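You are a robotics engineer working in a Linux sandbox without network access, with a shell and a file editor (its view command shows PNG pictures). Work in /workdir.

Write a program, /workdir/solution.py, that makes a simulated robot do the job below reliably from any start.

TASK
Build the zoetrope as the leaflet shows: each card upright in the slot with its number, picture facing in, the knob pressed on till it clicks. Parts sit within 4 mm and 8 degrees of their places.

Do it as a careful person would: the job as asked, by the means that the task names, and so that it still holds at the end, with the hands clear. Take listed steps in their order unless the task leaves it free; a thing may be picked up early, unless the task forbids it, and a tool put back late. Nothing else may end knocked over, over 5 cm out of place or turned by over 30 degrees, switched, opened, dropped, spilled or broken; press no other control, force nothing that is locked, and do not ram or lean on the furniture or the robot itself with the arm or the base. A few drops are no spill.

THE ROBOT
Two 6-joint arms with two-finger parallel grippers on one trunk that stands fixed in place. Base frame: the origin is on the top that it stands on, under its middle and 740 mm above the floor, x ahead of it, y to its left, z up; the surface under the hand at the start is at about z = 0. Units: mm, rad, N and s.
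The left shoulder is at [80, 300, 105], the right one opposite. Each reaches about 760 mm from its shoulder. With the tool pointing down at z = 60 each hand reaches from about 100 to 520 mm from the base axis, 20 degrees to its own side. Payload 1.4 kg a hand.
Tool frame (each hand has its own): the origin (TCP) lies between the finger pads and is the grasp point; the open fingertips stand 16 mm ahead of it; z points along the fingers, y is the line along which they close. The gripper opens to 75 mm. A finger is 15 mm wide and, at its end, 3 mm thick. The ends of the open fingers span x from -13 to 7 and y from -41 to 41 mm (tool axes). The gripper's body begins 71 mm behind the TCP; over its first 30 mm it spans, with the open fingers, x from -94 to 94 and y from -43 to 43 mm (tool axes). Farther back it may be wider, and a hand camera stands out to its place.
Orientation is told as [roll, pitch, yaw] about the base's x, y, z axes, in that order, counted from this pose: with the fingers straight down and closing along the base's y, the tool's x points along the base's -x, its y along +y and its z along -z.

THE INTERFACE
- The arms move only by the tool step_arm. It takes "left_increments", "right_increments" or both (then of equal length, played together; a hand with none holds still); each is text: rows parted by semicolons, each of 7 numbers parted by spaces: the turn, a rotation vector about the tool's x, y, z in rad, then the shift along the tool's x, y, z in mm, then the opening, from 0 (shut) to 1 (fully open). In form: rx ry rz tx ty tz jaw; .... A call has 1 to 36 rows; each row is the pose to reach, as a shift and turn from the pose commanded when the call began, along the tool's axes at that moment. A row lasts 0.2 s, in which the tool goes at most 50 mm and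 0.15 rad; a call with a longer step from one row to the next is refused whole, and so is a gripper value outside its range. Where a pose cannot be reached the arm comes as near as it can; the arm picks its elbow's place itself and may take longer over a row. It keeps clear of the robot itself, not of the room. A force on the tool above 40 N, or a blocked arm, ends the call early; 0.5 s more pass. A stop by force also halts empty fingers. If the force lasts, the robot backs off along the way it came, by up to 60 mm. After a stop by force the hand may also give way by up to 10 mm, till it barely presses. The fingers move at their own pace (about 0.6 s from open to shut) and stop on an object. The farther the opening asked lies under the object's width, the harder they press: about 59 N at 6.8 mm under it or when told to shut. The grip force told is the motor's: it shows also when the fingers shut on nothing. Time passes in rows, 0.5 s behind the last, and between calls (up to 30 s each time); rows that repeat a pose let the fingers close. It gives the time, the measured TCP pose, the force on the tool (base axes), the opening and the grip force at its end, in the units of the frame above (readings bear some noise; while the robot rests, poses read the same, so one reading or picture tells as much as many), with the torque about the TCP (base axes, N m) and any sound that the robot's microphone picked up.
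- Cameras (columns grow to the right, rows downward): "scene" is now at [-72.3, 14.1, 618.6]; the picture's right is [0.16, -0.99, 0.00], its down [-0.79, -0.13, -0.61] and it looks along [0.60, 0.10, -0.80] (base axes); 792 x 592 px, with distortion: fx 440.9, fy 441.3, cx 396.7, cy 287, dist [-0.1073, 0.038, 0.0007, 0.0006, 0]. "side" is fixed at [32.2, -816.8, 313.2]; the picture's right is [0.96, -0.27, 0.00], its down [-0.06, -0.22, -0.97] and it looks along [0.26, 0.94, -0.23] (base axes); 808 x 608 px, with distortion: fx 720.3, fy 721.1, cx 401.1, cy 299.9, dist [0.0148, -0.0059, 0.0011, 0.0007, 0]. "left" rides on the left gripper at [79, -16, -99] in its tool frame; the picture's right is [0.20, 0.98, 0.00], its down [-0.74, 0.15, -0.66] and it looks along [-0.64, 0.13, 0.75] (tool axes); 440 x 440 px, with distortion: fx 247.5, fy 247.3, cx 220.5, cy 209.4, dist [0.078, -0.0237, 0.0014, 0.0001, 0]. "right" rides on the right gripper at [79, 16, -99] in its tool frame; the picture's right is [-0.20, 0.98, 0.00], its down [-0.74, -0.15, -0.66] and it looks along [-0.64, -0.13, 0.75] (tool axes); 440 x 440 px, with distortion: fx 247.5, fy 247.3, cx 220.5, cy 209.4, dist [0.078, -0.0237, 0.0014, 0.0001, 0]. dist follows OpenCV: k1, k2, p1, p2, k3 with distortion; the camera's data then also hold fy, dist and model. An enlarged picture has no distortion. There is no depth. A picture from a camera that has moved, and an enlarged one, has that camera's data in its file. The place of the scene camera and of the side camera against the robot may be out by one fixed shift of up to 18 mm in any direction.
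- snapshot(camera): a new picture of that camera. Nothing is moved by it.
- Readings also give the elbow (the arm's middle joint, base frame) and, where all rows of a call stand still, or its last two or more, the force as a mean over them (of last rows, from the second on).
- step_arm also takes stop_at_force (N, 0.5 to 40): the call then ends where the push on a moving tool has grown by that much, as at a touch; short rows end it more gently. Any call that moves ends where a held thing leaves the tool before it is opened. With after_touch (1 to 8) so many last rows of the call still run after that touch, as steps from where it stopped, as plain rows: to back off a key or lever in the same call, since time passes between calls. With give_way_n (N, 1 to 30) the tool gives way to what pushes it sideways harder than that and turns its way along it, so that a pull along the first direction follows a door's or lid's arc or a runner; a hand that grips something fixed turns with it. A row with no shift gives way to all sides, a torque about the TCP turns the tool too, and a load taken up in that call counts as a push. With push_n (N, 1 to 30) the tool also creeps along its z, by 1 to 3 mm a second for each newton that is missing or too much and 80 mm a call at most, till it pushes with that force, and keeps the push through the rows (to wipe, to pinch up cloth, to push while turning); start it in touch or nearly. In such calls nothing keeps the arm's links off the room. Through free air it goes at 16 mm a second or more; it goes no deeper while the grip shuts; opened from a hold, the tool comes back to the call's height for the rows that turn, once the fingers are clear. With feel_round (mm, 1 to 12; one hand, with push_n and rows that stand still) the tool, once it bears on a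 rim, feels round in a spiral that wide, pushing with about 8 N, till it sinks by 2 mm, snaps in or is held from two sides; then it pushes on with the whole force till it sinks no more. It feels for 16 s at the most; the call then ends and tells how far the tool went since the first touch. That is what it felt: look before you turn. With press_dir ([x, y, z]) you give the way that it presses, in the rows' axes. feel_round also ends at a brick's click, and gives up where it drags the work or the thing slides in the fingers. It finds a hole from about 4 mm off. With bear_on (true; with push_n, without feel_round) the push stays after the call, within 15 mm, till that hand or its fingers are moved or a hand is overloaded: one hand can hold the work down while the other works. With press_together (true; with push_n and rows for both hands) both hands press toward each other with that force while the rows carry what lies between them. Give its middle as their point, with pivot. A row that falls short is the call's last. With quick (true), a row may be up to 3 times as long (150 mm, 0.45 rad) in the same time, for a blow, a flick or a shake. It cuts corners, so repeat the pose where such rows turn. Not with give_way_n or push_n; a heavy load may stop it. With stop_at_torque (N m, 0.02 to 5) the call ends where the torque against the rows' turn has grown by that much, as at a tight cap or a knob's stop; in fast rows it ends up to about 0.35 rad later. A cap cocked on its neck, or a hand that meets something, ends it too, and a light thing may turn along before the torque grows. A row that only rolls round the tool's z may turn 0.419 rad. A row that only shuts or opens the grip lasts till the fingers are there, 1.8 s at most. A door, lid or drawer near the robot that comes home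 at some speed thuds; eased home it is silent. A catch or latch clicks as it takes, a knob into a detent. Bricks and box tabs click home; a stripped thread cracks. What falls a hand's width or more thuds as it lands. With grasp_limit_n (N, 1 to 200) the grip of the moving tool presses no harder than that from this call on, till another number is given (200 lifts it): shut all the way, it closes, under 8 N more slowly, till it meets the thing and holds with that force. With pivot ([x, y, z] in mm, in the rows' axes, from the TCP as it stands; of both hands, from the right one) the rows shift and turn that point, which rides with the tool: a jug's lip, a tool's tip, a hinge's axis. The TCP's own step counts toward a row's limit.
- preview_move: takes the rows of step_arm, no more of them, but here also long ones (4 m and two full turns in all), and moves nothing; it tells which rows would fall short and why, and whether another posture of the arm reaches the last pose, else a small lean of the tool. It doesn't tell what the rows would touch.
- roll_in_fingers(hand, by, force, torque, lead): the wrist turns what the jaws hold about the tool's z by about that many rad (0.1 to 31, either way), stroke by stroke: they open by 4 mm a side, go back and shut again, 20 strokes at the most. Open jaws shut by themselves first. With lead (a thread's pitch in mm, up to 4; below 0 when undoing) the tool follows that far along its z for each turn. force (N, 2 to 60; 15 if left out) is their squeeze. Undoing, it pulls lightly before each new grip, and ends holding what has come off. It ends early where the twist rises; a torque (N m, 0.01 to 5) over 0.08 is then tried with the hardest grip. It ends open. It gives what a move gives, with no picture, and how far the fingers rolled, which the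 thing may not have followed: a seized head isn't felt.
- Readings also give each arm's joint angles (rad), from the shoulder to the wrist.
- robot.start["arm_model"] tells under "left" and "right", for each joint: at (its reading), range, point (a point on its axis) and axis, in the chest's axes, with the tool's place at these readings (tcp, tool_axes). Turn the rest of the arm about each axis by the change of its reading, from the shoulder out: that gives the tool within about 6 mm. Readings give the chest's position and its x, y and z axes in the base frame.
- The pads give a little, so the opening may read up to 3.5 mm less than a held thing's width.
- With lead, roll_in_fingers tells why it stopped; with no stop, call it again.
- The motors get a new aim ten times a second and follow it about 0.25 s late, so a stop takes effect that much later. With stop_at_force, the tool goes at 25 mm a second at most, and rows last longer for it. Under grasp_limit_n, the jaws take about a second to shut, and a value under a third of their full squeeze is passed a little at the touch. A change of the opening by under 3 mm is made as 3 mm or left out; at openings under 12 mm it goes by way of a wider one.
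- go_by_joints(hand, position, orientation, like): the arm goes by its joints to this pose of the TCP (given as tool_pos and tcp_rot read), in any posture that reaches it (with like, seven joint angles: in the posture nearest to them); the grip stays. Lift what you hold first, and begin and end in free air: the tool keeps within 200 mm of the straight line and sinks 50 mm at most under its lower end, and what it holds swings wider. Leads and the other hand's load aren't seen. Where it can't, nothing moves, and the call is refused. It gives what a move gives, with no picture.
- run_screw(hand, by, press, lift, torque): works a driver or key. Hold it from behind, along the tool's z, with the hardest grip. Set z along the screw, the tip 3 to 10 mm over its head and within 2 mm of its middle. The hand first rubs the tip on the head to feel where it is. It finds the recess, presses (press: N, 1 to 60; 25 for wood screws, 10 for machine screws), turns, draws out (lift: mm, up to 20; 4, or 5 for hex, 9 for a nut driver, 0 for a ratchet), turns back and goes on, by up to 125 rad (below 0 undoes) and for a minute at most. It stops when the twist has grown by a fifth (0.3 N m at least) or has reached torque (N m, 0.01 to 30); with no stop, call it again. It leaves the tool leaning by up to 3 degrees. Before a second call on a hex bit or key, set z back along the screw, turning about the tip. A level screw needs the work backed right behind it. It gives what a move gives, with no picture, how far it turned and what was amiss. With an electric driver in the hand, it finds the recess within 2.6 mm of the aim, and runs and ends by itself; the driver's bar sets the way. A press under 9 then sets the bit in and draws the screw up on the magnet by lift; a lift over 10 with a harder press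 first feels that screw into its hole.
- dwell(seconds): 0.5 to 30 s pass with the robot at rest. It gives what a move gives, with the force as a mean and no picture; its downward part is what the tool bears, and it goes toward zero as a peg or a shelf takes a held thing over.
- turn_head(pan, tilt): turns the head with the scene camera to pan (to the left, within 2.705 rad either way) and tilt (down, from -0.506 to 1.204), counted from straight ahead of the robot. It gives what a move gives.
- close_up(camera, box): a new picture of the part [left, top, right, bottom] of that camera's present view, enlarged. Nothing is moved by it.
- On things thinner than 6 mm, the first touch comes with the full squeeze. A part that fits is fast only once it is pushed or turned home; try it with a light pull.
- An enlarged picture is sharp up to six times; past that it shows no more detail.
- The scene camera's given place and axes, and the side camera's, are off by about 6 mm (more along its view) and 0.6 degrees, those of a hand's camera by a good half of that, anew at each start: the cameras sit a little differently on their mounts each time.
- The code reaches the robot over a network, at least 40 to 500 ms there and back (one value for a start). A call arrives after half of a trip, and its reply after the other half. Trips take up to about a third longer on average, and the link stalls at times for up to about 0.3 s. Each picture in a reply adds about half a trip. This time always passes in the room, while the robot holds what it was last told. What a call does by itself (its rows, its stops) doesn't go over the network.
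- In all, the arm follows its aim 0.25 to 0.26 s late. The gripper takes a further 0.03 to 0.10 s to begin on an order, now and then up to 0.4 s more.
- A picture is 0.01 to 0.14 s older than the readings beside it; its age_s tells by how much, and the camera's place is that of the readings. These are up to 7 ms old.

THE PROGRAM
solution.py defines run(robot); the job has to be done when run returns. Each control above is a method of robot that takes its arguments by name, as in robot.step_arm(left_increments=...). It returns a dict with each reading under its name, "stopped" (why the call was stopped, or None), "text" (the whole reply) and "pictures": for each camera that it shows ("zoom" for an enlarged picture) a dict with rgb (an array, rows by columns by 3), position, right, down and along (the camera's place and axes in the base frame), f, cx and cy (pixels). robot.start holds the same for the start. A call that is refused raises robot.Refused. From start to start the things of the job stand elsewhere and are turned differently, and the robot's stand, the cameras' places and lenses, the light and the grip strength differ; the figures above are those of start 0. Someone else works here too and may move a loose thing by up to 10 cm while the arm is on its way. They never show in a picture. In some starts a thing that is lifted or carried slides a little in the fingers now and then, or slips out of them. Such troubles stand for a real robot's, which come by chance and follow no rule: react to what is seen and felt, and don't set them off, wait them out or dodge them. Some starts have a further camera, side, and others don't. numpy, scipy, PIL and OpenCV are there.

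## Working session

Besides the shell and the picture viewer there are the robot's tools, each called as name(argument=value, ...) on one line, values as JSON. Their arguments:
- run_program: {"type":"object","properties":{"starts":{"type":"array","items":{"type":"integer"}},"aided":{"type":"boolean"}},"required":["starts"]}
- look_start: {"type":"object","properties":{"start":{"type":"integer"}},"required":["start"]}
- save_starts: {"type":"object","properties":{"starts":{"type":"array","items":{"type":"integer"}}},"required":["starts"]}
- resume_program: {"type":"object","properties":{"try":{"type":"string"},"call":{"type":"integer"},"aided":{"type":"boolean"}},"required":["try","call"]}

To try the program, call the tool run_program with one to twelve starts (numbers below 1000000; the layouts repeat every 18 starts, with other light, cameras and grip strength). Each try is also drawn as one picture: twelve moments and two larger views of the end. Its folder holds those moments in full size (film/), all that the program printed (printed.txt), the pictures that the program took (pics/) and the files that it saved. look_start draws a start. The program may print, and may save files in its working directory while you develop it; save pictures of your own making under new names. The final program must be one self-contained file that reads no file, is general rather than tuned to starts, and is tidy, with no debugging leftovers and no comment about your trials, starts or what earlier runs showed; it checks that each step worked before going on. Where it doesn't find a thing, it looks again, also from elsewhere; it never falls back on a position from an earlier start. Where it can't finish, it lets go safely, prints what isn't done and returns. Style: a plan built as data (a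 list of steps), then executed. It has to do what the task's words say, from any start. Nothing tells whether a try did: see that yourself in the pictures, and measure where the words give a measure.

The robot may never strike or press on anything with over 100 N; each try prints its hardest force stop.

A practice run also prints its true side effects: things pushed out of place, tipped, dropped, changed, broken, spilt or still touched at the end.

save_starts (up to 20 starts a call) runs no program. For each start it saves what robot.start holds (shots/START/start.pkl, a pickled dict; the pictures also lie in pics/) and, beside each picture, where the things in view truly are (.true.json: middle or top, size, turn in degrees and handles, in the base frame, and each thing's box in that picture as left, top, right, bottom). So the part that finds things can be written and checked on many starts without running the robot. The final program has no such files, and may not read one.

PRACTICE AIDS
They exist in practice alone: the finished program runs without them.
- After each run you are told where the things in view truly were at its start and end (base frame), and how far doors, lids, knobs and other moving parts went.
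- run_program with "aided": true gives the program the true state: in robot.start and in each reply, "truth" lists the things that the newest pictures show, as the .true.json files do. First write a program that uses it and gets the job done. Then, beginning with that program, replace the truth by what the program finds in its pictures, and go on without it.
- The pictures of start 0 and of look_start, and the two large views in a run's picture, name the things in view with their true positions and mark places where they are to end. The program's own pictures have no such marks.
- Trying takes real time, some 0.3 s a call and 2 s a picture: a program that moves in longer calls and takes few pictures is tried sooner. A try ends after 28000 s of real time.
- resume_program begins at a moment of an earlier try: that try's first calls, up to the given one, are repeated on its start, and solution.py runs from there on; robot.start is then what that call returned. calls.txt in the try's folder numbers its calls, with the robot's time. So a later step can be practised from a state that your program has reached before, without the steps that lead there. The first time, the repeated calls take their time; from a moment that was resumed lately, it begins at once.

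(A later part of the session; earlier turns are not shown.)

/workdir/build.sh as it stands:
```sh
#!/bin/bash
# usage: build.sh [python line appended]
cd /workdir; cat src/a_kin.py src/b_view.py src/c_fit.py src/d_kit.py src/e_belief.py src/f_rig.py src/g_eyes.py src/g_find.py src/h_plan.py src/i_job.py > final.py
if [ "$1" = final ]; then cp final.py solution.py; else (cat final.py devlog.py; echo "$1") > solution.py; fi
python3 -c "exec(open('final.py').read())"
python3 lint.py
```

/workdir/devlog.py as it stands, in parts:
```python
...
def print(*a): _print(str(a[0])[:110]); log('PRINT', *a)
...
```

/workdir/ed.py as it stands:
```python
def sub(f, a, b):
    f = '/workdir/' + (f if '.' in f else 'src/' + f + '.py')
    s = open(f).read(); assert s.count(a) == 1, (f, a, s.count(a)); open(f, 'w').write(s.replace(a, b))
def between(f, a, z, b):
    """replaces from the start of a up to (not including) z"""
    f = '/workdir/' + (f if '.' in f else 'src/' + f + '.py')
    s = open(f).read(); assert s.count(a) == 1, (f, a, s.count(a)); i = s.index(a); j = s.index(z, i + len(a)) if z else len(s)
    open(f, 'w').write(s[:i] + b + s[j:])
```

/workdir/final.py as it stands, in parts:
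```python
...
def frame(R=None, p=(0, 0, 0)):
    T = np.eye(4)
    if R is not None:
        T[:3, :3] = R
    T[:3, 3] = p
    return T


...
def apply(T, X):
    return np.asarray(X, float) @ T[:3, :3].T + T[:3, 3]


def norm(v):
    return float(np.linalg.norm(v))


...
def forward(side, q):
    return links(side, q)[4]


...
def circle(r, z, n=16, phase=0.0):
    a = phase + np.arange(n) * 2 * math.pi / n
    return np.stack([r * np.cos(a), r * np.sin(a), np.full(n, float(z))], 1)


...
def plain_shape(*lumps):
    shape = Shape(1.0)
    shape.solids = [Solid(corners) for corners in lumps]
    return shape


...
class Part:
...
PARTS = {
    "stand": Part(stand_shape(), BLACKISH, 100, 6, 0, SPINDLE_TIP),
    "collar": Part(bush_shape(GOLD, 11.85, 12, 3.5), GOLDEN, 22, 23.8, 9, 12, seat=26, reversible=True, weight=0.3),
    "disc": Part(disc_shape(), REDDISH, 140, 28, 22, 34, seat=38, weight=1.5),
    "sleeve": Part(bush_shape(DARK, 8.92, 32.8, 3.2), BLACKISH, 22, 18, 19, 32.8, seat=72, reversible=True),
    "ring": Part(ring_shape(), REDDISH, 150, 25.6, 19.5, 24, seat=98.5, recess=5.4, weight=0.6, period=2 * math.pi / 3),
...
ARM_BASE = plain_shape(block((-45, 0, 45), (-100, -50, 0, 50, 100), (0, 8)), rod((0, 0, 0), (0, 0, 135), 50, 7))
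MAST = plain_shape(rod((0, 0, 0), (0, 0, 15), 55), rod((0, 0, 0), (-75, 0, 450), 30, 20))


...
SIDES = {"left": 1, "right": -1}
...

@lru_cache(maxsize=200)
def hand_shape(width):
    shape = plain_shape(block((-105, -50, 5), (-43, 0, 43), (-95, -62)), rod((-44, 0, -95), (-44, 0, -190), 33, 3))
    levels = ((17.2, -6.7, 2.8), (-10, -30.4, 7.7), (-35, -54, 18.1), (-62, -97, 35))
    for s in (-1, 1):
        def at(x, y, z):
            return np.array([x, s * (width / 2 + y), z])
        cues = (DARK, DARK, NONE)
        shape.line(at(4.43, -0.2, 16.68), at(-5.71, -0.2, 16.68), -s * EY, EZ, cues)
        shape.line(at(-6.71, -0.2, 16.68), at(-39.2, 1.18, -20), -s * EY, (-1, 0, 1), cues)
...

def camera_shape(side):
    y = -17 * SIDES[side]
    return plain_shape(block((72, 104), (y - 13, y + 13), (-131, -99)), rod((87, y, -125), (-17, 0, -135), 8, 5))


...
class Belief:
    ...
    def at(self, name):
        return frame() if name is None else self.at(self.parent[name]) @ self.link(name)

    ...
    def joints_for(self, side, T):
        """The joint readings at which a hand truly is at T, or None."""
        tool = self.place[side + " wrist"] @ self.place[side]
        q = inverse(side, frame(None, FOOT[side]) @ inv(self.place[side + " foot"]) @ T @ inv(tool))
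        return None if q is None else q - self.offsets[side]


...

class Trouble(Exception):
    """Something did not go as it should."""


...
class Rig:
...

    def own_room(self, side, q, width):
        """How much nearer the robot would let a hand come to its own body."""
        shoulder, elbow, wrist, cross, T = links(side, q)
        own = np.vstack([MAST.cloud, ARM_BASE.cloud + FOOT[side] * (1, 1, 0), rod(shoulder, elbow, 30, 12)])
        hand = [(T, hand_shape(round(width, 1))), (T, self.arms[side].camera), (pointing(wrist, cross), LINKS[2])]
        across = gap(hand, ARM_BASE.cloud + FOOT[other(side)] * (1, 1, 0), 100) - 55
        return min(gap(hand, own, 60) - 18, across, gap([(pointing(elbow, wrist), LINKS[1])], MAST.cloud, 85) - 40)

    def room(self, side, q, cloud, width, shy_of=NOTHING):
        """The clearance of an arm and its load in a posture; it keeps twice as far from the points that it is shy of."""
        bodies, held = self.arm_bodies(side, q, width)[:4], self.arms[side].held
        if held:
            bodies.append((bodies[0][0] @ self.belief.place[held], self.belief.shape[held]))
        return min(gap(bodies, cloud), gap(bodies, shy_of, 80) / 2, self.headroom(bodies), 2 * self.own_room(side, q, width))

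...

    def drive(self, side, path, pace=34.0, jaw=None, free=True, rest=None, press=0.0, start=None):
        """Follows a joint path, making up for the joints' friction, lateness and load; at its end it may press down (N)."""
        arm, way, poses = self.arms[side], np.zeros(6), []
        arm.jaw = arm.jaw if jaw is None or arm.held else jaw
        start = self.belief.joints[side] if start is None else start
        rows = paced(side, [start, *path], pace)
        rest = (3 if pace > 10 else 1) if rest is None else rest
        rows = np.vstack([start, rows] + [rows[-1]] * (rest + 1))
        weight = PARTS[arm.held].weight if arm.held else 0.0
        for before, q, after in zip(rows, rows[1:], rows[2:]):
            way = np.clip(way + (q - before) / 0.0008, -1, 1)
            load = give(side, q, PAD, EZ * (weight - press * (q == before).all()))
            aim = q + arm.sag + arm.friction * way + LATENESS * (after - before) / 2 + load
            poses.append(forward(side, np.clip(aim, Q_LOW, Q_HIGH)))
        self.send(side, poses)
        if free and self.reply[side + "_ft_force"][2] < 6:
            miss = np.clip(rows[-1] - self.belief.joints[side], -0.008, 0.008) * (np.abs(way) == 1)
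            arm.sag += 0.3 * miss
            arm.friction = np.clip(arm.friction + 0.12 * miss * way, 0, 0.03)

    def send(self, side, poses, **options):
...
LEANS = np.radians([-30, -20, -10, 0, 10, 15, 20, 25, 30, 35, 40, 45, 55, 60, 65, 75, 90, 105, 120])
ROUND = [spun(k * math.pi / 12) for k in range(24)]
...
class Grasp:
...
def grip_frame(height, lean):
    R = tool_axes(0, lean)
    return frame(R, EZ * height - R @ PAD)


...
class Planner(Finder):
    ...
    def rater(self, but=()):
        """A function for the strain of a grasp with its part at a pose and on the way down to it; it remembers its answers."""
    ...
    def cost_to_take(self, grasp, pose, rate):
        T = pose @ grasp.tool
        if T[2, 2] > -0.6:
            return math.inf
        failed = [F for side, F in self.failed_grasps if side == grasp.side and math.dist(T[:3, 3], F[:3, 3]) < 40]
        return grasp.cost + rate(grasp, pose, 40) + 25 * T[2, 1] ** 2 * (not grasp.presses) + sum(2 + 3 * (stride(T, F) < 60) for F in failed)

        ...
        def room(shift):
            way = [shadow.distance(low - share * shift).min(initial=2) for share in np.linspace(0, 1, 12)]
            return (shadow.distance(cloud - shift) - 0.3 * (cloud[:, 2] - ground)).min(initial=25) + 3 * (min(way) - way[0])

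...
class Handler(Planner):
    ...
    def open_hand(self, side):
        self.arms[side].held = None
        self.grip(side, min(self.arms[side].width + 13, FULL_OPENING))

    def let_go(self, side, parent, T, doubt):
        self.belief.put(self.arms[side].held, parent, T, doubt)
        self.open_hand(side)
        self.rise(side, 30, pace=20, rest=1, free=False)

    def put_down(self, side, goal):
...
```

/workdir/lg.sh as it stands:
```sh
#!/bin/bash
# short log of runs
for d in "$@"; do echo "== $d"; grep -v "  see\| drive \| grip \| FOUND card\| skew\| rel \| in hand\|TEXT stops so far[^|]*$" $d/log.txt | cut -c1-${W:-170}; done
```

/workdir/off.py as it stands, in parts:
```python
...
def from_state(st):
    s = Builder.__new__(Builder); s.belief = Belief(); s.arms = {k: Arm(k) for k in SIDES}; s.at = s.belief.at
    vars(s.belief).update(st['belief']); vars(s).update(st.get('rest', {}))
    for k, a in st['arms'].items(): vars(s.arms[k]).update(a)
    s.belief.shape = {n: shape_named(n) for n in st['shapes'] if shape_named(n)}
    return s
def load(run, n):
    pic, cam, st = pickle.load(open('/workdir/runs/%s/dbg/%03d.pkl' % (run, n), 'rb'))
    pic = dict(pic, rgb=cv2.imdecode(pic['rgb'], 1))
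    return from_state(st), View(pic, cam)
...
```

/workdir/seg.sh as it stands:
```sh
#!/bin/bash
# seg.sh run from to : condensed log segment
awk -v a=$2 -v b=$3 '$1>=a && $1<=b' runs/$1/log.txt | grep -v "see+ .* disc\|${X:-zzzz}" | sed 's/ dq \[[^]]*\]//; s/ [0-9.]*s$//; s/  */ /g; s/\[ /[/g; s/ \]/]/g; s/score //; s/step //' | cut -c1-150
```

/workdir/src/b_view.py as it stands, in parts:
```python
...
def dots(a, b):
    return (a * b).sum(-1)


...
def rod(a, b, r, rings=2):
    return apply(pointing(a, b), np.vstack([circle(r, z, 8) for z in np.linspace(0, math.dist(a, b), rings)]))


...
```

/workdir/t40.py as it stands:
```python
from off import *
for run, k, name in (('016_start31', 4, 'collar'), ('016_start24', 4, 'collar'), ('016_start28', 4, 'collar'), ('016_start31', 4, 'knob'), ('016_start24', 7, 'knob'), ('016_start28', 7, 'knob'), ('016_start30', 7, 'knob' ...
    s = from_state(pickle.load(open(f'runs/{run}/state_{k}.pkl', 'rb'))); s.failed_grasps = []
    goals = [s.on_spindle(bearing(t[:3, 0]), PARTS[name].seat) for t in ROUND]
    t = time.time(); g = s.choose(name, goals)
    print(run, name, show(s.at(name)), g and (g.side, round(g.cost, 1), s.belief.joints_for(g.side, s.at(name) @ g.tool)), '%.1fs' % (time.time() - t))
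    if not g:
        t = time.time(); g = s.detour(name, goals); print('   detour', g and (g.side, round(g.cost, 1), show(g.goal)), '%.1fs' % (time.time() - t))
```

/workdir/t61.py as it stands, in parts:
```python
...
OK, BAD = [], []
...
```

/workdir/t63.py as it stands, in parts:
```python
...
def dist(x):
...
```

```bash
cd /workdir && cp -r src bak/src_022 && python3 - <<'EOF'
from ed import *
sub('d_kit', '''MAST = plain_shape(rod((0, 0, 0), (0, 0, 15), 55), rod((0, 0, 0), (-75, 0, 450), 30, 20))
''', '')
sub('d_kit', '''def camera_shape(side):''', '''@lru_cache(maxsize=200)
def hand_balls(side, width):
    """Balls (x, y, z, radius) round the fingers, the gripper and the camera."""
    finger = np.array([(-1.5, 0, 10, 10), (1, 0, -22, 17), (-33, 6, -26, 14), (-64, 15, -59, 19), (3, 27, -59, 9)]) + (0, width / 2, 0, 0)
    half, s = np.vstack([finger, (-82, 27, -69, 22), (-14, 23, -77, 16)]), SIDES[side]
    return np.vstack([half, half * (1, -1, 1, 1), (-44, 0, -120, 35), (82, -18 * s, -115, 19), (38, -2 * s, -118, 17)])


def camera_shape(side):''')
sub('f_rig', '''

class Trouble(''', '''# The fixed parts of the robot as rods (end, end, radius): the mast, its foot, and each arm's plate and base.
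TRUNK = [((36, 0, 0), (-154, 0, 450), 40), ((-2, 0, 0), (-2, 0, 15), 56),
         *(((60, 225 * s, 27), (60, 375 * s, 27), 42) for s in (-1, 1)), *(((60, 300 * s, 20), (60, 300 * s, 100), 55) for s in (-1, 1))]


class Trouble(''')
between('f_rig', '''        own = np.vstack([MAST.cloud''', '''    def room(self''', '''        balls = hand_balls(side, round(width))
        X = np.vstack([apply(T, balls[:, :3]), cross, np.linspace(wrist, elbow, 8)[:3]])[:, None]
        starts, ends, radii = map(np.array, zip(*TRUNK, (shoulder, elbow, 46)))
        along = np.clip(dots(X - starts, ends - starts) / dots(ends - starts, ends - starts), 0, 1)[..., None]
        apart = (np.linalg.norm(X - starts - along * (ends - starts), axis=-1) - radii).min(1)
        return float((apart - (*balls[:, 3], 51, 43, 36, 36)).min()) - 4

''')
EOF
grep -n "def dots" -A2 src/b_view.py; ./build.sh ""; python3 t40.py; cat > t64.py <<'EOF'
from t61 import *
s = from_state(pickle.load(open('runs/021_start13/state_4.pkl', 'rb')))
print(np.percentile([s.own_room(b[0], b[1], (b[5:] or (39,))[0]) for b in BAD], (50, 90, 95, 97, 99, 100)))
for b in BAD:
    r = s.own_room(b[0], b[1], (b[5:] or (39,))[0])
    if r > 2: print(b, forward(*b[:2])[:3, 3], round(r))
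EOF
python3 t64.py; sed -i "s/g.tool)), '%.1fs'/g.tool), s.own_room(g.side, s.belief.joints_for(g.side, s.at(name) @ g.tool), g.opening)), '%.1fs'/" t40.py; python3 t40.py
```

```text
55:def dots(a, b):
56-    return (a * b).sum(-1)
57-
2402 lines; longest 152
016_start31 collar [ 36.2 152.5  -0.1] r[-0.  -0.2  0. ] ('right', np.float64(9.5), array([ 1.7,  0.6,  1.6,  0.7, -0.4, -0.8])) 0.5s
016_start24 collar [ 110.8 -100.2   -0.3] r[-0.1 -0.2 -0.1] ('right', np.float64(7.2), array([ 1.4, -0.4,  2.6,  0.6, -0.2, -0.6])) 0.7s
016_start28 collar [143.4 415.7  -0.1] r[-0.1 -0.2 -0.4] ('left', np.float64(8.1), array([ 1.1,  0.2,  2.2,  1.1, -0.1,  0.2])) 0.4s
016_start31 knob [ 90.6 110.6  -0.1] r[ 0.4 -0.1 -0.2] ('right', np.float64(4.8), array([1.5, 0.3, 1.9, 0.4, 0.2, 0.3])) 0.7s
016_start24 knob [ 114.  -153.2    5.8] r[-14.1  69.3  22.8] ('right', np.float64(5.5), array([ 0.9,  0.2,  2.2,  1.1,  0.2, -0.4])) 0.3s
016_start28 knob [146.2 344.6  -5.6] r[-16.6  14.6  60.5] ('left', np.float64(12.7), array([ 0.9, -0.3,  2.5,  1.1, -0.1,  0.5])) 0.2s
016_start30 knob [150.2  91.5   0.1] r[-0.1  0.  -0.1] ('right', np.float64(4.8), array([1.3, 0.2, 2.1, 0.3, 0.2, 0.2])) 0.6s
[-14.5  -3.8  -2.   -1.    5.8  23.5]
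('left', array([-1.7, -0.1,  2.4,  1. , -0.5, -1.5]), 5.0, 0.0, 10) [-16.4 113.4  29.6] 6
('left', array([-1.7,  0.1,  2.2,  1.4,  0.4, -0.7]), 16.0, 0.0, 20) [134.4 146.8  93.4] 5
('right', array([ 1.8,  0.8,  1.3,  1.2, -0.5,  1.2]), 5.0, 0.0, 10) [ 88.3 116.3  18.1] 2
('right', array([ 1.8, -0.1,  2.2,  1.4, -0.7, -2. ]), 19.0, 0.0, 20) [  94.  -106.2   86.2] 23
('right', array([ 1.8, -0.1,  2.2,  1.4,  0.1, -0.5]), 17.0, 0.0, 20) [  -9.  -187.    92.6] 19
('left', array([-1.9, -0.3,  2.1,  1.2,  0.3,  1.3]), 9.0, 0.0, 30) [  2.   92.2 107.9] 5
('right', array([ 1.7,  0.1,  2.3,  1.2, -0.3,  0.6]), 4.0, 0.0, 10) [ 111.  -154.8   48.7] 6
('right', array([ 1.7, -0.1,  2.4,  1.1, -0.5,  1.1]), 10.0, 0.0, 10) [ 143.5 -130.8   56. ] 24
('right', array([ 1.6, -0.2,  2.5,  1. , -0.5,  1.5]), 4.0, 0.0, 10) [ 166.9 -150.2   41.9] 4
('right', array([ 1.8, -0.2,  2.3,  1. , -0. ,  1.7]), 9.0, 0.0, 10) [ 58.3 -81.3  58.8] 10
('right', array([ 1.6,  0.6,  1.5,  0.9, -0.5,  1.5]), 5.0, 0.0, 10) [162.4 140.3  45.6] 4
016_start31 collar [ 36.2 152.5  -0.1] r[-0.  -0.2  0. ] ('right', np.float64(9.5), array([ 1.7,  0.6,  1.6,  0.7, -0.4, -0.8]), 6.310833772363409) 0.5s
016_start24 collar [ 110.8 -100.2   -0.3] r[-0.1 -0.2 -0.1] ('right', np.float64(7.2), array([ 1.4, -0.4,  2.6,  0.6, -0.2, -0.6]), 28.70075518528256) 0.6s
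016_start28 collar [143.4 415.7  -0.1] r[-0.1 -0.2 -0.4] ('left', np.float64(8.1), array([ 1.1,  0.2,  2.2,  1.1, -0.1,  0.2]), 27.02280216495953) 0.4s
016_start31 knob [ 90.6 110.6  -0.1] r[ 0.4 -0.1 -0.2] ('right', np.float64(4.8), array([1.5, 0.3, 1.9, 0.4, 0.2, 0.3]), 26.73380716289799) 0.6s
016_start24 knob [ 114.  -153.2    5.8] r[-14.1  69.3  22.8] ('right', np.float64(5.5), array([ 0.9,  0.2,  2.2,  1.1,  0.2, -0.4]), 48.17900498481815) 0.3s
016_start28 knob [146.2 344.6  -5.6] r[-16.6  14.6  60.5] ('left', np.float64(12.7), array([ 0.9, -0.3,  2.5,  1.1, -0.1,  0.5]), 6.155402411171011) 0.2s
016_start30 knob [150.2  91.5   0.1] r[-0.1  0.  -0.1] ('right', np.float64(4.8), array([1.3, 0.2, 2.1, 0.3, 0.2, 0.2]), 46.259384092034324) 0.6s
```

```bash
cd /workdir && python3 - <<'EOF'
from ed import *
sub('f_rig', '''    def own_room(self, side, q, width):
        """How much nearer the robot would let a hand come to its own body."""''', '''    def own_room(self, side, q, width, shift=0.0):
        """How much nearer the robot would let a hand come to its own body."""''')
sub('f_rig', '''np.linspace(wrist, elbow, 8)[:3]])[:, None]''', '''np.linspace(wrist, elbow, 8)[:3]])[:, None] + shift''')
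sub('f_rig', '''    def drive(self, side, path''', '''    def ease_off(self, side):
        """Takes a hand a little away from the robot's body, if it is as near to it as it may come."""
        arm, q = self.arms[side], self.belief.joints[side]
        if self.own_room(side, q, arm.width) < 5:
            shift = max(circle(8, 6), key=lambda shift: self.own_room(side, q, arm.width, shift))
            self.send(side, [frame(None, shift) @ arm.aim] * 2)

    def drive(self, side, path''')
sub('i_job', '''                    self.open_hand(side)
                if math.dist(''', '''                    self.open_hand(side)
                self.ease_off(side)
                if math.dist(''')
EOF
./build.sh ""; cat > t65.py <<'EOF'
from off import *
for run, k, name in (('021_start13', 4, 'collar'), ('016_start28', 7, 'knob')):
    s = from_state(pickle.load(open(f'runs/{run}/state_{k}.pkl', 'rb'))); s.failed_grasps = []
    rate = s.rater([name]); part = PARTS[name]
    for side in SIDES:
        G = [Grasp(name, side, turn @ grip_frame(part.grip, lean), cost=2 * lean ** 2) for lean, turn in product(LEANS, ROUND)]
        for g in G: g.cost = s.cost_to_take(g, s.at(name), rate)
        for g in sorted(G, key=lambda g: g.cost)[:6]:
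            if g.cost < 99:
                T = s.at(name) @ g.tool; q = s.belief.joints_for(side, T); print(name, side, round(g.cost, 1), T[:3, 2], T[:3, 0], q, round(s.own_room(side, q, g.opening), 1))
EOF
python3 t65.py
```

```text
2410 lines; longest 152
collar left 4.5 [ 0.2  0.1 -1. ] [0.9 0.5 0.2] [-2.  -0.1  2.4  1.   0.1 -0.6] 6.6
collar left 5.9 [-0.2  0.3 -0.9] [-0.5  0.8  0.3] [-1.4  0.1  2.3  1.1 -0.2  0.4] 7.6
collar left 6.0 [ 0.3  0.1 -0.9] [0.9 0.2 0.3] [-2.2  0.   2.4  1.1  0.2 -0.7] 5.3
collar left 6.2 [ 0.5  0.1 -0.9] [0.8 0.2 0.5] [-2.2  0.2  2.3  1.1  0.3 -0.6] 6.0
collar left 6.9 [-0.1  0.2 -1. ] [-0.5  0.9  0.2] [-1.5 -0.1  2.4  1.  -0.1  0.4] 3.0
collar left 6.9 [ 0.  0. -1.] [-0.3  1.  -0. ] [-1.6 -0.2  2.5  0.9 -0.   0.3] 2.6
collar right 5.5 [ 0.4  0.4 -0.9] [-0.6 -0.6 -0.5] [ 1.7  0.6  1.6  0.7 -0.4 -0.8] 6.4
collar right 9.0 [ 0.3  0.3 -0.9] [-0.6 -0.6 -0.4] [ 1.7  0.6  1.5  0.8 -0.3 -0.8] 2.2
collar right 11.8 [-0.3  0.6 -0.8] [ 0.4 -0.7 -0.6] [1.5 0.4 1.9 0.2 0.4 0.5] 1.6
collar right 12.0 [-0.4  0.6 -0.7] [ 0.4 -0.6 -0.7] [1.5 0.3 2.  0.1 0.4 0.5] 1.8
collar right 12.3 [-0.3  0.5 -0.8] [ 0.4 -0.7 -0.6] [1.6 0.4 1.8 0.3 0.3 0.5] 1.5
collar right 12.8 [ 0.2  0.  -1. ] [1.  0.3 0.2] [ 1.8  0.7  1.3  1.1 -0.2  1.6] 1.6
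knob left 3.7 [-0.1 -0.5 -0.9] [-0.2 -0.8  0.5] [ 1.   0.1  2.4  1.1 -0.2  0.4] 13.8
knob left 3.7 [-0.1 -0.4 -0.9] [-0.2 -0.9  0.4] [ 1.  -0.1  2.5  1.1 -0.2  0.4] 12.8
knob left 5.0 [-0.1 -0.5 -0.9] [-0.5 -0.7  0.5] [ 0.9  0.1  2.4  1.2 -0.2  0.2] 7.7
knob left 5.0 [-0.1 -0.5 -0.9] [ 0.  -0.9  0.5] [ 1.1  0.1  2.4  1.1 -0.2  0.5] 7.0
knob left 5.8 [-0.1 -0.4 -0.9] [ 0.  -0.9  0.4] [ 1.  -0.1  2.5  1.1 -0.2  0.6] 7.2
knob left 7.4 [-0.  -0.2 -1. ] [-0.2 -1.   0.2] [ 0.9 -0.3  2.5  1.1 -0.1  0.5] 6.2
```

```bash
cd /workdir && ./build.sh "DROPS={c: 0.15 + 0.6 * np.random.default_rng().random() for c in CARDS if np.random.default_rng().random() < 0.6}"
```

```text
2410 lines; longest 152
```

run_program(starts=[0,6,10,13], aided=true)

```text
start 0: the program ran to its end; ended at 1763 s after 1093 calls; force stops 0; side effects: none; picture: runs/023_start0/film.png
truly, at the start (base frame, mm): bearing collar middle [144.0, 96.0, 6.0], turned -127.0 degrees; slotted disc middle [237.0, 359.0, 27.0], turned 148.0 degrees; spacer sleeve middle [509.0, 364.0, 26.0], turned 141.0 degrees; picture card middle [260.0, -105.0, 41.0], turned -90.0 degrees; picture card middle [260.0, -177.0, 41.0], turned -90.0 degrees; picture card middle [260.0, -249.0, 41.0], turned -90.0 degrees; picture card middle [260.0, -321.0, 41.0], turned -90.0 degrees; picture card middle [355.0, -105.0, 41.0], turned -90.0 degrees; picture card middle [355.0, -177.0, 41.0], turned -90.0 degrees; picture card middle [355.0, -249.0, 41.0], turned -90.0 degrees; picture card middle [355.0, -321.0, 41.0], turned -90.0 degrees; picture card middle [450.0, -105.0, 41.0], turned -90.0 degrees; picture card middle [450.0, -177.0, 41.0], turned -90.0 degrees; picture card middle [450.0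, -249.0, 41.0], turned -90.0 degrees; picture card middle [450.0, -321.0, 41.0], turned -90.0 degrees; top ring middle [435.0, 220.0, 22.0], turned -90.0 degrees
truly, at the end (base frame, mm): slotted disc middle [360.0, 29.0, 65.0], turned -121.0 degrees; spacer sleeve middle [360.0, 30.0, 98.0], turned -78.0 degrees; picture card middle [302.0, 64.0, 83.0], turned 59.0 degrees; picture card middle [393.0, -30.0, 83.0], turned -150.0 degrees; picture card middle [395.0, 88.0, 83.0], turned -31.0 degrees; picture card middle [326.0, -27.0, 83.0], turned 149.0 degrees; picture card middle [426.0, 29.0, 83.0], turned -91.0 degrees; picture card middle [301.0, -4.0, 83.0], turned 119.0 degrees; picture card middle [361.0, 97.0, 83.0], turned -1.0 degrees; picture card middle [418.0, -6.0, 83.0], turned -121.0 degrees; picture card middle [419.0, 63.0, 83.0], turned -61.0 degrees; picture card middle [359.0, -39.0, 83.0], turned 179.0 degrees; picture card middle [327.0, 89.0, 83.0], turned 29.0 degrees; picture card middle [292.0, 30.0, 83.0], turned 89.0 degrees; top ring middle [360.0, 30.0, 120.0], turned -121.0 degrees; thrust washer middle [361.0, 30.0, 136.0], turned -88.0 degrees
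stand card 1 in its slot: the card 1 is not in the fingers
stand card 2 in its slot: the card 2 is not in the fingers
stand card 4 in its slot: the card 4 is not in the fingers
stand card 8 in its slot: the right arm stopped: stopped in row 8 (right hand): the held thing left the tool; 
stand card 10 in its slot: the card 10 is not in the fingers
stand card 10 in its slot: the fingers don't get round the card 10 that way
stand card 10 in its slot: the card 10 is not where it was
stand card 12 in its slot: the card 12 is not in the fingers
put the ring on the spindle: the ring doesn't go on the spindle

start 6: the program ran to its end; ended at 1221 s after 755 calls; force stops 0; side effects: none; picture: runs/023_start6/film.png
truly, at the start (base frame, mm): bearing collar middle [110.0, -97.0, 6.0], turned -166.0 degrees; slotted disc middle [217.0, 152.0, 27.0], turned 130.0 degrees; spacer sleeve middle [432.0, 189.0, 26.0], turned 111.0 degrees; picture card middle [260.0, -305.0, 41.0], turned -90.0 degrees; picture card middle [260.0, -377.0, 41.0], turned -90.0 degrees; picture card middle [260.0, -449.0, 41.0], turned -90.0 degrees; picture card middle [260.0, -521.0, 41.0], turned -90.0 degrees; picture card middle [355.0, -305.0, 41.0], turned -90.0 degrees; picture card middle [355.0, -377.0, 41.0], turned -90.0 degrees; picture card middle [355.0, -449.0, 41.0], turned -90.0 degrees; picture card middle [355.0, -521.0, 41.0], turned -90.0 degrees; picture card middle [450.0, -305.0, 41.0], turned -90.0 degrees; picture card middle [450.0, -377.0, 41.0], turned -90.0 degrees; picture card middle [450.0, -449.0, 41.0], turned -90.0 degrees; picture card middle [450.0, -521.0, 41.0], turned -90.0 degrees; top ring middle [435.0, 20.0, 22.0], turned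 -90.0 degrees
truly, at the end (base frame, mm): bearing collar middle [360.0, -170.0, 42.0], turned 164.0 degrees; slotted disc middle [360.0, -170.0, 65.0], turned -96.0 degrees; spacer sleeve middle [360.0, -170.0, 98.0], turned -91.0 degrees; picture card middle [293.0, -164.0, 83.0], turned 84.0 degrees; picture card middle [416.0, -210.0, 83.0], turned -126.0 degrees; picture card middle [367.0, -103.0, 83.0], turned -6.0 degrees; picture card middle [354.0, -238.0, 83.0], turned 174.0 degrees; picture card middle [423.0, -142.0, 83.0], turned -66.0 degrees; picture card middle [321.0, -226.0, 83.0], turned 145.0 degrees; picture card middle [333.0, -110.0, 83.0], turned 24.0 degrees; picture card middle [428.0, -177.0, 83.0], turned -96.0 degrees; picture card middle [400.0, -115.0, 83.0], turned -36.0 degrees; picture card middle [388.0, -230.0, 83.0], turned -156.0 degrees; picture card middle [305.0, -131.0, 83.0], turned 54.0 degrees; picture card middle [298.0, -199.0, 83.0], turned 114.0 degrees; top ring middle [360.0, -170.0, 120.0], turned -96.0 degrees
stand card 5 in its slot: the card 5 is not in the fingers
stand card 6 in its slot: the card 6 is not in the fingers
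stand card 12 in its slot: the card 12 is not in the fingers

start 10: the program ran to its end; ended at 4120 s after 1949 calls; force stops 0; side effects: none; picture: runs/023_start10/film.png
truly, at the start (base frame, mm): bearing collar middle [139.0, 412.0, 6.0], turned 115.0 degrees; slotted disc middle [216.0, 593.0, 27.0], turned -53.0 degrees; spacer sleeve middle [493.0, 554.0, 26.0], turned -36.0 degrees; picture card middle [260.0, 95.0, 41.0], turned -90.0 degrees; picture card middle [260.0, 23.0, 41.0], turned -90.0 degrees; picture card middle [260.0, -49.0, 41.0], turned -90.0 degrees; picture card middle [260.0, -121.0, 41.0], turned -90.0 degrees; picture card middle [355.0, 95.0, 41.0], turned -90.0 degrees; picture card middle [355.0, 23.0, 41.0], turned -90.0 degrees; picture card middle [355.0, -49.0, 41.0], turned -90.0 degrees; picture card middle [355.0, -121.0, 41.0], turned -90.0 degrees; picture card middle [450.0, 95.0, 41.0], turned -90.0 degrees; picture card middle [450.0, 23.0, 41.0], turned -90.0 degrees; picture card middle [450.0, -49.0, 41.0], turned -90.0 degrees; picture card middle [450.0, -121.0, 41.0], turned -90.0 degrees; top ring middle [435.0, 420.0, 22.0], turned -90.0 degrees
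truly, at the end (base frame, mm): bearing collar middle [360.0, 230.0, 42.0], turned -106.0 degrees; slotted disc middle [360.0, 230.0, 65.0], turned 106.0 degrees; spacer sleeve middle [360.0, 230.0, 98.0], turned 157.0 degrees; picture card middle [426.0, 248.0, 83.0], turned -74.0 degrees; picture card middle [294.0, 246.0, 83.0], turned 76.0 degrees; picture card middle [378.0, 166.0, 83.0], turned -164.0 degrees; picture card middle [342.0, 295.0, 83.0], turned 16.0 degrees; picture card middle [313.0, 181.0, 83.0], turned 136.0 degrees; picture card middle [377.0, 295.0, 83.0], turned -14.0 degrees; picture card middle [409.0, 182.0, 83.0], turned -134.0 degrees; picture card middle [295.0, 211.0, 83.0], turned 106.0 degrees; picture card middle [344.0, 166.0, 83.0], turned 166.0 degrees; picture card middle [311.0, 277.0, 83.0], turned 46.0 degrees; picture card middle [426.0, 213.0, 83.0], turned -104.0 degrees; picture card middle [408.0, 278.0, 83.0], turned -44.0 degrees; top ring middle [360.0, 229.0, 120.0], turned -134.0 degrees
stand card 3 in its slot: the card 3 is not in the fingers
stand card 3 in its slot: the fingers don't get round the card 3 that way
stand card 4 in its slot: the card 4 doesn't go into its slot
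stand card 4 in its slot: the right arm can't reach
stand card 4 in its slot: the right arm can't reach
stand card 4 in its slot: the right arm can't reach
stand card 4 in its slot: the right arm can't reach
stand card 6 in its slot: the card 6 is not in the fingers
stand card 6 in its slot: the card 6 is nowhere to be seen
stand card 6 in its slot: the card 6 is nowhere to be seen
stand card 6 in its slot: the card 6 is nowhere to be seen
stand card 6 in its slot: the card 6 is nowhere to be seen
stand card 8 in its slot: the card 8 is not in the fingers
stand card 9 in its slot: the card 9 is not in the fingers
stand card 9 in its slot: the card 9 is nowhere to be seen
stand card 9 in its slot: the card 9 is nowhere to be seen
stand card 9 in its slot: the card 9 is nowhere to be seen
stand card 9 in its slot: the card 9 is nowhere to be seen
see that all the cards stand in their slots: the card 3 is not in its slot
see that all the cards stand in their slots: the card 4 is not where it was
see that all the cards stand in their slots: the card 4 is nowhere to be seen
see that all the cards stand in their slots: the card 4 is nowhere to be seen
see that all the cards stand in their slots: the card 4 is nowhere to be seen
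see that all the cards stand in their slots: the card 9 is nowhere to be seen
see that all the cards stand in their slots: the card 9 is nowhere to be seen
press the knob on till it clicks: the knob is not where it was
press the knob on till it clicks: the knob is not where it was
press the knob on till it clicks: the knob is not where it was
press the knob on till it clicks: the knob is not where it was
press the knob on till it clicks: the knob is not where it was
press the knob on till it clicks: the knob lies where no hand can take it
press the knob on till it clicks: the knob is not where it was
press the knob on till it clicks: the knob is not where it was
Not done: press the knob on till it clicks; check the finished zoetrope

start 13: the program ran to its end; ended at 1792 s after 1002 calls; force stops 0; side effects: none; picture: runs/023_start13/film.png
truly, at the start (base frame, mm): bearing collar middle [35.0, 153.0, 6.0], turned -59.0 degrees; slotted disc middle [231.0, 365.0, 27.0], turned 63.0 degrees; spacer sleeve middle [403.0, 302.0, 26.0], turned 20.0 degrees; picture card middle [210.0, -155.0, 41.0], turned -90.0 degrees; picture card middle [210.0, -227.0, 41.0], turned -90.0 degrees; picture card middle [210.0, -299.0, 41.0], turned -90.0 degrees; picture card middle [210.0, -371.0, 41.0], turned -90.0 degrees; picture card middle [305.0, -155.0, 41.0], turned -90.0 degrees; picture card middle [305.0, -227.0, 41.0], turned -90.0 degrees; picture card middle [305.0, -299.0, 41.0], turned -90.0 degrees; picture card middle [305.0, -371.0, 41.0], turned -90.0 degrees; picture card middle [400.0, -155.0, 41.0], turned -90.0 degrees; picture card middle [400.0, -227.0, 41.0], turned -90.0 degrees; picture card middle [400.0, -299.0,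 41.0], turned -90.0 degrees; picture card middle [400.0, -371.0, 41.0], turned -90.0 degrees; top ring middle [385.0, 170.0, 22.0], turned -90.0 degrees
truly, at the end (base frame, mm): bearing collar middle [310.0, -20.0, 42.0], turned 169.0 degrees; slotted disc middle [310.0, -20.0, 65.0], turned 124.0 degrees; spacer sleeve middle [310.0, -20.0, 98.0], turned 127.0 degrees; picture card middle [367.0, 18.0, 83.0], turned -56.0 degrees; picture card middle [56.0, -113.0, 2.0], turned -104.0 degrees; picture card middle [348.0, -76.0, 83.0], turned -145.0 degrees; picture card middle [272.0, 36.0, 83.0], turned 34.0 degrees; picture card middle [281.0, -81.0, 83.0], turned 154.0 degrees; picture card middle [305.0, 48.0, 83.0], turned 4.0 degrees; picture card middle [371.0, -49.0, 83.0], turned -116.0 degrees; picture card middle [254.0, -58.0, 83.0], turned 124.0 degrees; picture card middle [315.0, -87.0, 83.0], turned -176.0 degrees; picture card middle [249.0, 10.0, 83.0], turned 64.0 degrees; picture card middle [378.0, -15.0, 83.0], turned -86.0 degrees; picture card middle [341.0, 44.0, 83.0], turned -26.0 degrees; top ring middle [385.0, 170.0, 22.0], turned -90.0 degrees
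put the collar on the spindle: the right arm has no clear way
stand card 1 in its slot: the card 1 is not in the fingers
stand card 2 in its slot: the card 2 is not in the fingers
stand card 2 in its slot: the card 2 was missed
stand card 2 in its slot: the card 2 is not where it was
stand card 2 in its slot: the left arm stopped: out of reach
stand card 2 in its slot: the card 2 was missed
stand card 4 in its slot: the card 4 is not in the fingers
stand card 7 in its slot: the card 7 is not in the fingers
stand card 7 in its slot: the card 7 is not over its slot
stand card 9 in its slot: the card 9 is not in the fingers
stand card 9 in its slot: the right arm has no clear way
stand card 10 in its slot: the card 10 is not over its slot
stand card 11 in its slot: the card 11 is not in the fingers
stand card 12 in its slot: the card 12 is not in the fingers
see that all the cards stand in their slots: the left arm stopped: out of reach
see that all the cards stand in their slots: the left arm stopped: out of reach
see that all the cards stand in their slots: the left arm stopped: out of reach
see that all the cards stand in their slots: the left arm stopped: out of reach
see that all the cards stand in their slots: the left arm stopped: out of reach
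see that all the cards stand in their slots: the left arm stopped: out of reach
see that all the cards stand in their slots: the left arm stopped: out of reach
see that all the cards stand in their slots: the left arm stopped: out of reach
Not done: see that all the cards stand in their slots; put the ring on the spindle; put the washer on the spin
```

```bash
cd /workdir; W=200 ./lg.sh runs/023_start13 | grep -v "SAVED\| FOUND" | sed 's/  */ /g' | awk '$1<330 || $1>900' | cut -c1-190
```

```text
== runs/023_start13
 41 PICK collar right cost 9.4 lean 30 at [ 37.3 153.7 -0.2] q [ 1.7 0.6 1.6 0.7 -0.4 -0.8] to [313. -19. 35.7] [ 0.9 0.1 2. 0.4 -0. -0. ]
 42 PRINT put the collar on the spindle: the right arm has no clear way
 42 PICK collar left cost 11.6 lean 30 at [ 37.3 153.7 -0.2] q [-2.2 0.2 2.3 1.1 0.3 -0.6] to [313. -19. 35.7] [-0.6 0.5 1.7 0.9 -0.5 1.7]
 75 PICK disc left cost 5.5 lean 30 at [237. 367.5 9.4] q [ 0.2 -0.6 2.6 0.7 0.3 0.6] to [315.2 -17.9 47.4] [-0.9 0.2 1.8 0.6 0. 0.1]
114 PICK sleeve left cost 4.6 lean 30 at [407.1 302.7 9.6] q [-0. 0.1 2.2 0.4 0.1 0.3] to [312.8 -18.8 81.8] [-0.9 0.2 1.7 0.7 0. 0.1]
147 TURN 120
160 PICK card 1 right cost 5.1 lean 15 at [ 301.5 -372.4 9.9] q [-0.3 -0.1 2.1 1. -0.2 -1.2] to [241.6 -20.5 51. ] [1. 0.2 1.7 1. 0.1 0.6]
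169 DROPPING card 1 18 39
170 TEXT heard: thud ['stopped', 'text', 'heard', 'pictures']
171 PRINT stand card 1 in its slot: the card 1 is not in the fingers
189 REFOUND card 1 [ 257.9 -195.7 25.6] tilt 90 yaw 86 picture card [-2.1 -0.7 -0.4] 90 87.0
193 CLOSER card 1 [ 256.8 -195.9 25.6] tilt 90 yaw 87 picture card [-3.2 -0.9 -0.4] 90 87.0
193 PICK card 1 right cost 8.1 lean 75 at [ 287.7 -197.8 25.8] q [ 0.6 -0.3 2.4 0.8 -0.1 -0.6] to [ 287.7 -197.8 85.8] [ 0.6 -0.3 2.2 1. -0.1 -0.5]
200 MEET card 1 None 0s
207 PICK card 1 left cost 4.0 lean 105 at [ 74.2 -108.6 12.8] q [-1.5 0.4 1.8 0.5 -0.2 -0.5] to [ 74.2 -108.6 72.8] [-1.5 0.3 1.6 0.8 -0.2 -0.5]
216 MEET card 1 ('right', np.float64(10.2), '[238.7 161.3 156. ] r[ 51.8 74.6 -141.8]') 1s
249 PICK card 2 right cost 8.4 lean 10 at [ 206.3 -227.6 10.4] q [ 0.4 -0.4 2.4 1.3 -0.2 -1.9] to [250.5 12.6 51. ] [1. 0.4 1.4 1.1 0. 0. ]
257 DROPPING card 2 20 34
259 PRINT stand card 2 in its slot: the card 2 is not in the fingers
281 REFOUND card 2 [202.9 -85.3 11.4] tilt 90 yaw -122 picture card [-1.1 -0.3 -0.6] 90 -94.0
284 CLOSER card 2 [202.8 -85.6 11.6] tilt 90 yaw -115 picture card [-1.2 -0.6 -0.4] 90 -94.0
284 PICK card 2 right edges cost 10.1 lean 66 at [233.7 -87.7 11.8] q [ 1.4 -0.1 2.4 0.7 -0.4 1.7] to [233.7 -87.7 71.8] [ 1.4 -0.2 2.3 0.9 -0.4 1.7]
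294 MEET card 2 None 0s
302 PICK card 2 right edges cost 5.5 lean 90 at [ 53.8 -127.3 3.3] q [ 1.4 -0.2 2.4 0.9 0. -0.8] to [ 53.8 -127.3 63.3] [ 1.4 -0.2 2.2 1.1 0. -0.8]
315 PRINT stand card 2 in its slot: the card 2 was missed
909 REFOUND card 12 [ 258.3 -148.3 42. ] tilt 0 yaw -60 picture card [-1.7 -2.3 1. ] 0 -150.0
911 PICK card 12 right cost 5.4 lean 15 at [ 258.3 -148.3 11. ] q [ 0.7 -0.2 2.2 0.8 -0. -0.1] to [277.9 -82.1 52. ] [ 0.8 0.1 1.8 1.2 -0.2 -1.2]
940 REFOUND card 2 [ 80.2 -112.5 2.7] tilt 89 yaw -90 picture card [-3.8 0.5 0.7] 90 120.0
944 CLOSER card 2 [ 80.9 -113.1 2.1] tilt 90 yaw -56 picture card [-3.1 -0.1 0.1] 90 120.0
944 PICK card 2 left edges cost 10.5 lean 90 at [ 54. -128.4 2.1] q [-1.6 0.7 1.2 1.2 -0.1 -1. ] to [ 54. -128.4 62.1] [-1.6 0.7 1. 1.4 -0.1 -1. ]
953 MEET card 2 ('right', np.float64(12.1), '[334.6 170.6 244.2] r[ 29.3 -92.8 71.6]') 1s
956 TEXT left hand out of reach, approached as far as the arm can: row 2 (row 2: the arm would meet the other arm; short by 24.0 mm and 0.052 rad) ['stopped', 'text', 'left hand out of reach
956 PRINT see that all the cards stand in their slots: the left arm stopped: out of reach
957 REFUSED go_by_joints it found no way there; nothing moved
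960 SKEW card 6 0.82 [-0. 0.1 -0.4] r[0.5 4.5 0.4]
960 MEET card 2 ('right', np.float64(12.1), '[334.6 170.6 244.2] r[ 29.3 -92.8 71.6]') 1s
961 TEXT left hand out of reach, approached as far as the arm can: row 1 (row 1: the arm would meet the other arm; short by 19.0 mm and 0.017 rad) ['stopped', 'text', 'left hand out of reach
961 PRINT see that all the cards stand in their slots: the left arm stopped: out of reach
962 REFUSED go_by_joints it found no way there; nothing moved
965 SKEW card 6 0.82 [-0. 0.2 -0.4] r[0.5 4.5 0.4]
965 MEET card 2 ('right', np.float64(12.1), '[334.6 170.6 244.2] r[ 29.3 -92.8 71.6]') 1s
966 TEXT left hand out of reach, approached as far as the arm can: row 1 (row 1: the arm would meet the other arm; short by 19.0 mm and 0.017 rad) ['stopped', 'text', 'left hand out of reach
966 PRINT see that all the cards stand in their slots: the left arm stopped: out of reach
967 REFUSED go_by_joints it found no way there; nothing moved
970 SKEW card 6 0.82 [-0. 0.2 -0.3] r[0.5 4.5 0.4]
970 MEET card 2 ('right', np.float64(12.1), '[334.6 170.6 244.2] r[ 29.3 -92.8 71.6]') 1s
971 TEXT left hand out of reach, approached as far as the arm can: row 1 (row 1: the arm would meet the other arm; short by 20.0 mm and 0.017 rad) ['stopped', 'text', 'left hand out of reach
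971 PRINT see that all the cards stand in their slots: the left arm stopped: out of reach
972 REFUSED go_by_joints it found no way there; nothing moved
975 SKEW card 6 0.83 [-0. 0.2 -0.3] r[0.5 4.5 0.4]
975 MEET card 2 ('right', np.float64(12.1), '[334.6 170.6 244.2] r[ 29.3 -92.8 71.6]') 1s
976 TEXT left hand out of reach, approached as far as the arm can: row 1 (row 1: the arm would meet the other arm; short by 18.0 mm and 0.017 rad) ['stopped', 'text', 'left hand out of reach
976 PRINT see that all the cards stand in their slots: the left arm stopped: out of reach
977 REFUSED go_by_joints it found no way there; nothing moved
980 SKEW card 6 0.83 [-0. 0.2 -0.3] r[0.5 4.5 0.4]
980 MEET card 2 ('right', np.float64(12.1), '[334.6 170.6 244.2] r[ 29.3 -92.8 71.6]') 1s
981 TEXT left hand out of reach, approached as far as the arm can: row 1 (row 1: the arm would meet the other arm; short by 19.0 mm and 0.017 rad) ['stopped', 'text', 'left hand out of reach
981 PRINT see that all the cards stand in their slots: the left arm stopped: out of reach
982 REFUSED go_by_joints it found no way there; nothing moved
985 SKEW card 6 0.83 [-0. 0.2 -0.3] r[0.5 4.5 0.4]
985 MEET card 2 ('right', np.float64(12.1), '[334.6 170.6 244.2] r[ 29.3 -92.8 71.6]') 1s
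986 TEXT left hand out of reach, approached as far as the arm can: row 1 (row 1: the arm would meet the other arm; short by 18.0 mm and 0.017 rad) ['stopped', 'text', 'left hand out of reach
986 PRINT see that all the cards stand in their slots: the left arm stopped: out of reach
987 REFUSED go_by_joints it found no way there; nothing moved
990 SKEW card 6 0.83 [-0. 0.2 -0.3] r[0.5 4.5 0.4]
990 MEET card 2 ('right', np.float64(12.1), '[334.6 170.6 244.2] r[ 29.3 -92.8 71.6]') 1s
991 TEXT left hand out of reach, approached as far as the arm can: row 1 (row 1: the arm would meet the other arm; short by 18.0 mm and 0.017 rad) ['stopped', 'text', 'left hand out of reach
991 PRINT see that all the cards stand in their slots: the left arm stopped: out of reach
992 REFUSED go_by_joints it found no way there; nothing moved
1000 PRINT Not done: see that all the cards stand in their slots; put the ring on the spindle; put the washer on the spindle; press the knob on till it clicks; check the finished zoetrope
1002 END
```

```bash
cd /workdir && X="  see" ./seg.sh 023_start13 940 957; echo; X="  see" ./seg.sh 023_start13 300 400 | grep -v " drive\|skew" | head -40; sed -n 955,958p runs/023_start13/calls.txt | cut -c1-200
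```

```text
940 REFOUND card 2 [80.2 -112.5 2.7] tilt 89 yaw -90 picture card [-3.8 0.5 0.7] 90 120.0
941 drive right by [-155.3 -495.6 120.8] short [2.6 -1.8 1.] F [-0.6, 0.8, -1.2] w 15.2
942 drive left by [-128. -161.4 -70.3] short [0.4 -0.4 0.7] F [0.2, -3.1, 1.5] w 74.9
944 CLOSER card 2 [80.9 -113.1 2.1] tilt 90 yaw -56 picture card [-3.1 -0.1 0.1] 90 120.0
944 PICK card 2 left edges cost 10.5 lean 90 at [54. -128.4 2.1] q [-1.6 0.7 1.2 1.2 -0.1 -1.] to [54. -128.4 62.1] [-1.6 0.7 1. 1.4 -0.1 -1.]
945 drive right by [142.2 343.2 -85.2] short [1.1 -2.2 -0.8] F [1.9, -0.5, 0.9] w 74.5
946 drive left by [-70.7 -150.3 -54.5] short [0.6 2. -1.2] F [-0.4, 5.4, -1.0] w 42.1
948 drive left by [-0.2 3.2 -29.8] short [-0.9 -0. -1.4] F [0.2, -5.0, 5.5] w 41.7
950 drive left by [-0.9 -0.7 -4.2] short [-0.8 -1. -3.4] F [-0.9, -4.1, 7.6] w 41.7
951 grip left 0 -> 31.6 7.0
952 drive left by [0.8 0.7 30.] short [-1.1 -1.9 3.2] F [-0.3, 0.1, -2.2] w 31.6
953 in hand [-1.9 0.2 -0.7] r[0.6 -0.1 0.]
953 MEET card 2 ('right', np.float64(12.1), '[334.6 170.6 244.2] r[29.3 -92.8 71.6]')
955 drive right by [-138.9 -346.8 85.1] short [1.3 -3.6 3.2] F [0.8, -2.1, 3.1] w 74.5
956 TEXT left hand out of reach, approached as far as the arm can: row 2 (row 2: the arm would meet the other arm; short by 24.0 mm and 0.052 rad) ['s
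956 PRINT see that all the cards stand in their slots: the left arm stopped: out of reach
957 REFUSED go_by_joints it found no way there; nothing moved

300 grip right 44.2 -> 44.1 0.0
302 PICK card 2 right edges cost 5.5 lean 90 at [53.8 -127.3 3.3] q [1.4 -0.2 2.4 0.9 0. -0.8] to [53.8 -127.3 63.3] [1.4 -0.2 2.2 1.1 0. -0.8]
315 grip right 0 -> 38.2 4.5
315 PRINT stand card 2 in its slot: the card 2 was missed
316 grip right 51.2 -> 50.7 0.1
332 REFOUND card 2 [79.9 -108.9 2.3] tilt 90 yaw -163 picture card [-4.1 4.1 0.3] 90 120.0
336 CLOSER card 2 [81.7 -112.2 1.8] tilt 90 yaw -50 picture card [-2.3 0.8 -0.2] 90 120.0
338 PICK card 2 left edges cost 7.6 lean 78 at [54.7 -127.4 1.9] q [-1.5 0.6 1.4 1. -0.2 -1.1] to [54.7 -127.4 61.9] [-1.5 0.6 1.2 1.2 -0.2 -1.1]
345 grip left 0 -> 33.5 4.9
347 in hand [-29.1 0.6 -3.2] r[0.4 -0.5 -0.3]
347 MEET card 2 ('right', np.float64(10.7), '[248.8 143.1 126.6] r[-7.6 -80.5 39.1]')
356 PRINT stand card 2 in its slot: the card 2 is not where it was
358 grip left 13.0 -> 12.9 0.1
365 REFOUND card 2 [80.8 -113.4 2.5] tilt 89 yaw -88 picture card [-3.2 -0.4 0.5] 90 120.0
366 TEXT left hand out of reach, approached as far as the arm can: row 19 (row 19: the arm would meet the other arm; short by 5.0 mm and 0.052 rad) ['
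366 PICK card 2 left edges cost 7.6 lean 78 at [53.9 -128.8 2.2] q [-1.5 0.6 1.4 1. -0.2 -1.] to [53.9 -128.8 62.2] [-1.5 0.6 1.2 1.3 -0.2 -1.]
369 TEXT left hand out of reach, approached as far as the arm can: row 3 (row 3: joint 4 at its end (1 is at the shoulder); short by 19.0 mm and 0.035
369 PRINT stand card 2 in its slot: the left arm stopped: out of reach
373 PICK card 2 right edges cost 8.2 lean 78 at [54.1 -128.2 2.3] q [1.2 -0. 2.3 0.9 0.2 -0.7] to [54.1 -128.2 62.3] [1.2 -0.1 2.2 1.2 0.2 -0.7]
382 grip right 0 -> 36.3 5.3
382 PRINT stand card 2 in its slot: the card 2 was missed
383 grip right 49.3 -> 49.1 0.1
384 SAVED 9 real 941 sim 734 cpu 115
387 PICK card 3 right cost 7.2 lean 15 at [397.6 -230.1 10.6] q [0.2 0.3 1.7 1.2 -0.2 -1.8] to [275.6 37.4 51.8] [1. 0.4 1.3 1.1 -0.1 -0.5]
395 grip right 0 -> 2.3 34.9
396 in hand [-0.8 -0.9 -0.1] r[-0.3 0.2 -0.2]
955 1737.4 s step_arm
956 1738.7 s step_arm
957 1739.1 s close_up
958 1739.5 s close_up
```

View /workdir/runs/023_start13/film.png

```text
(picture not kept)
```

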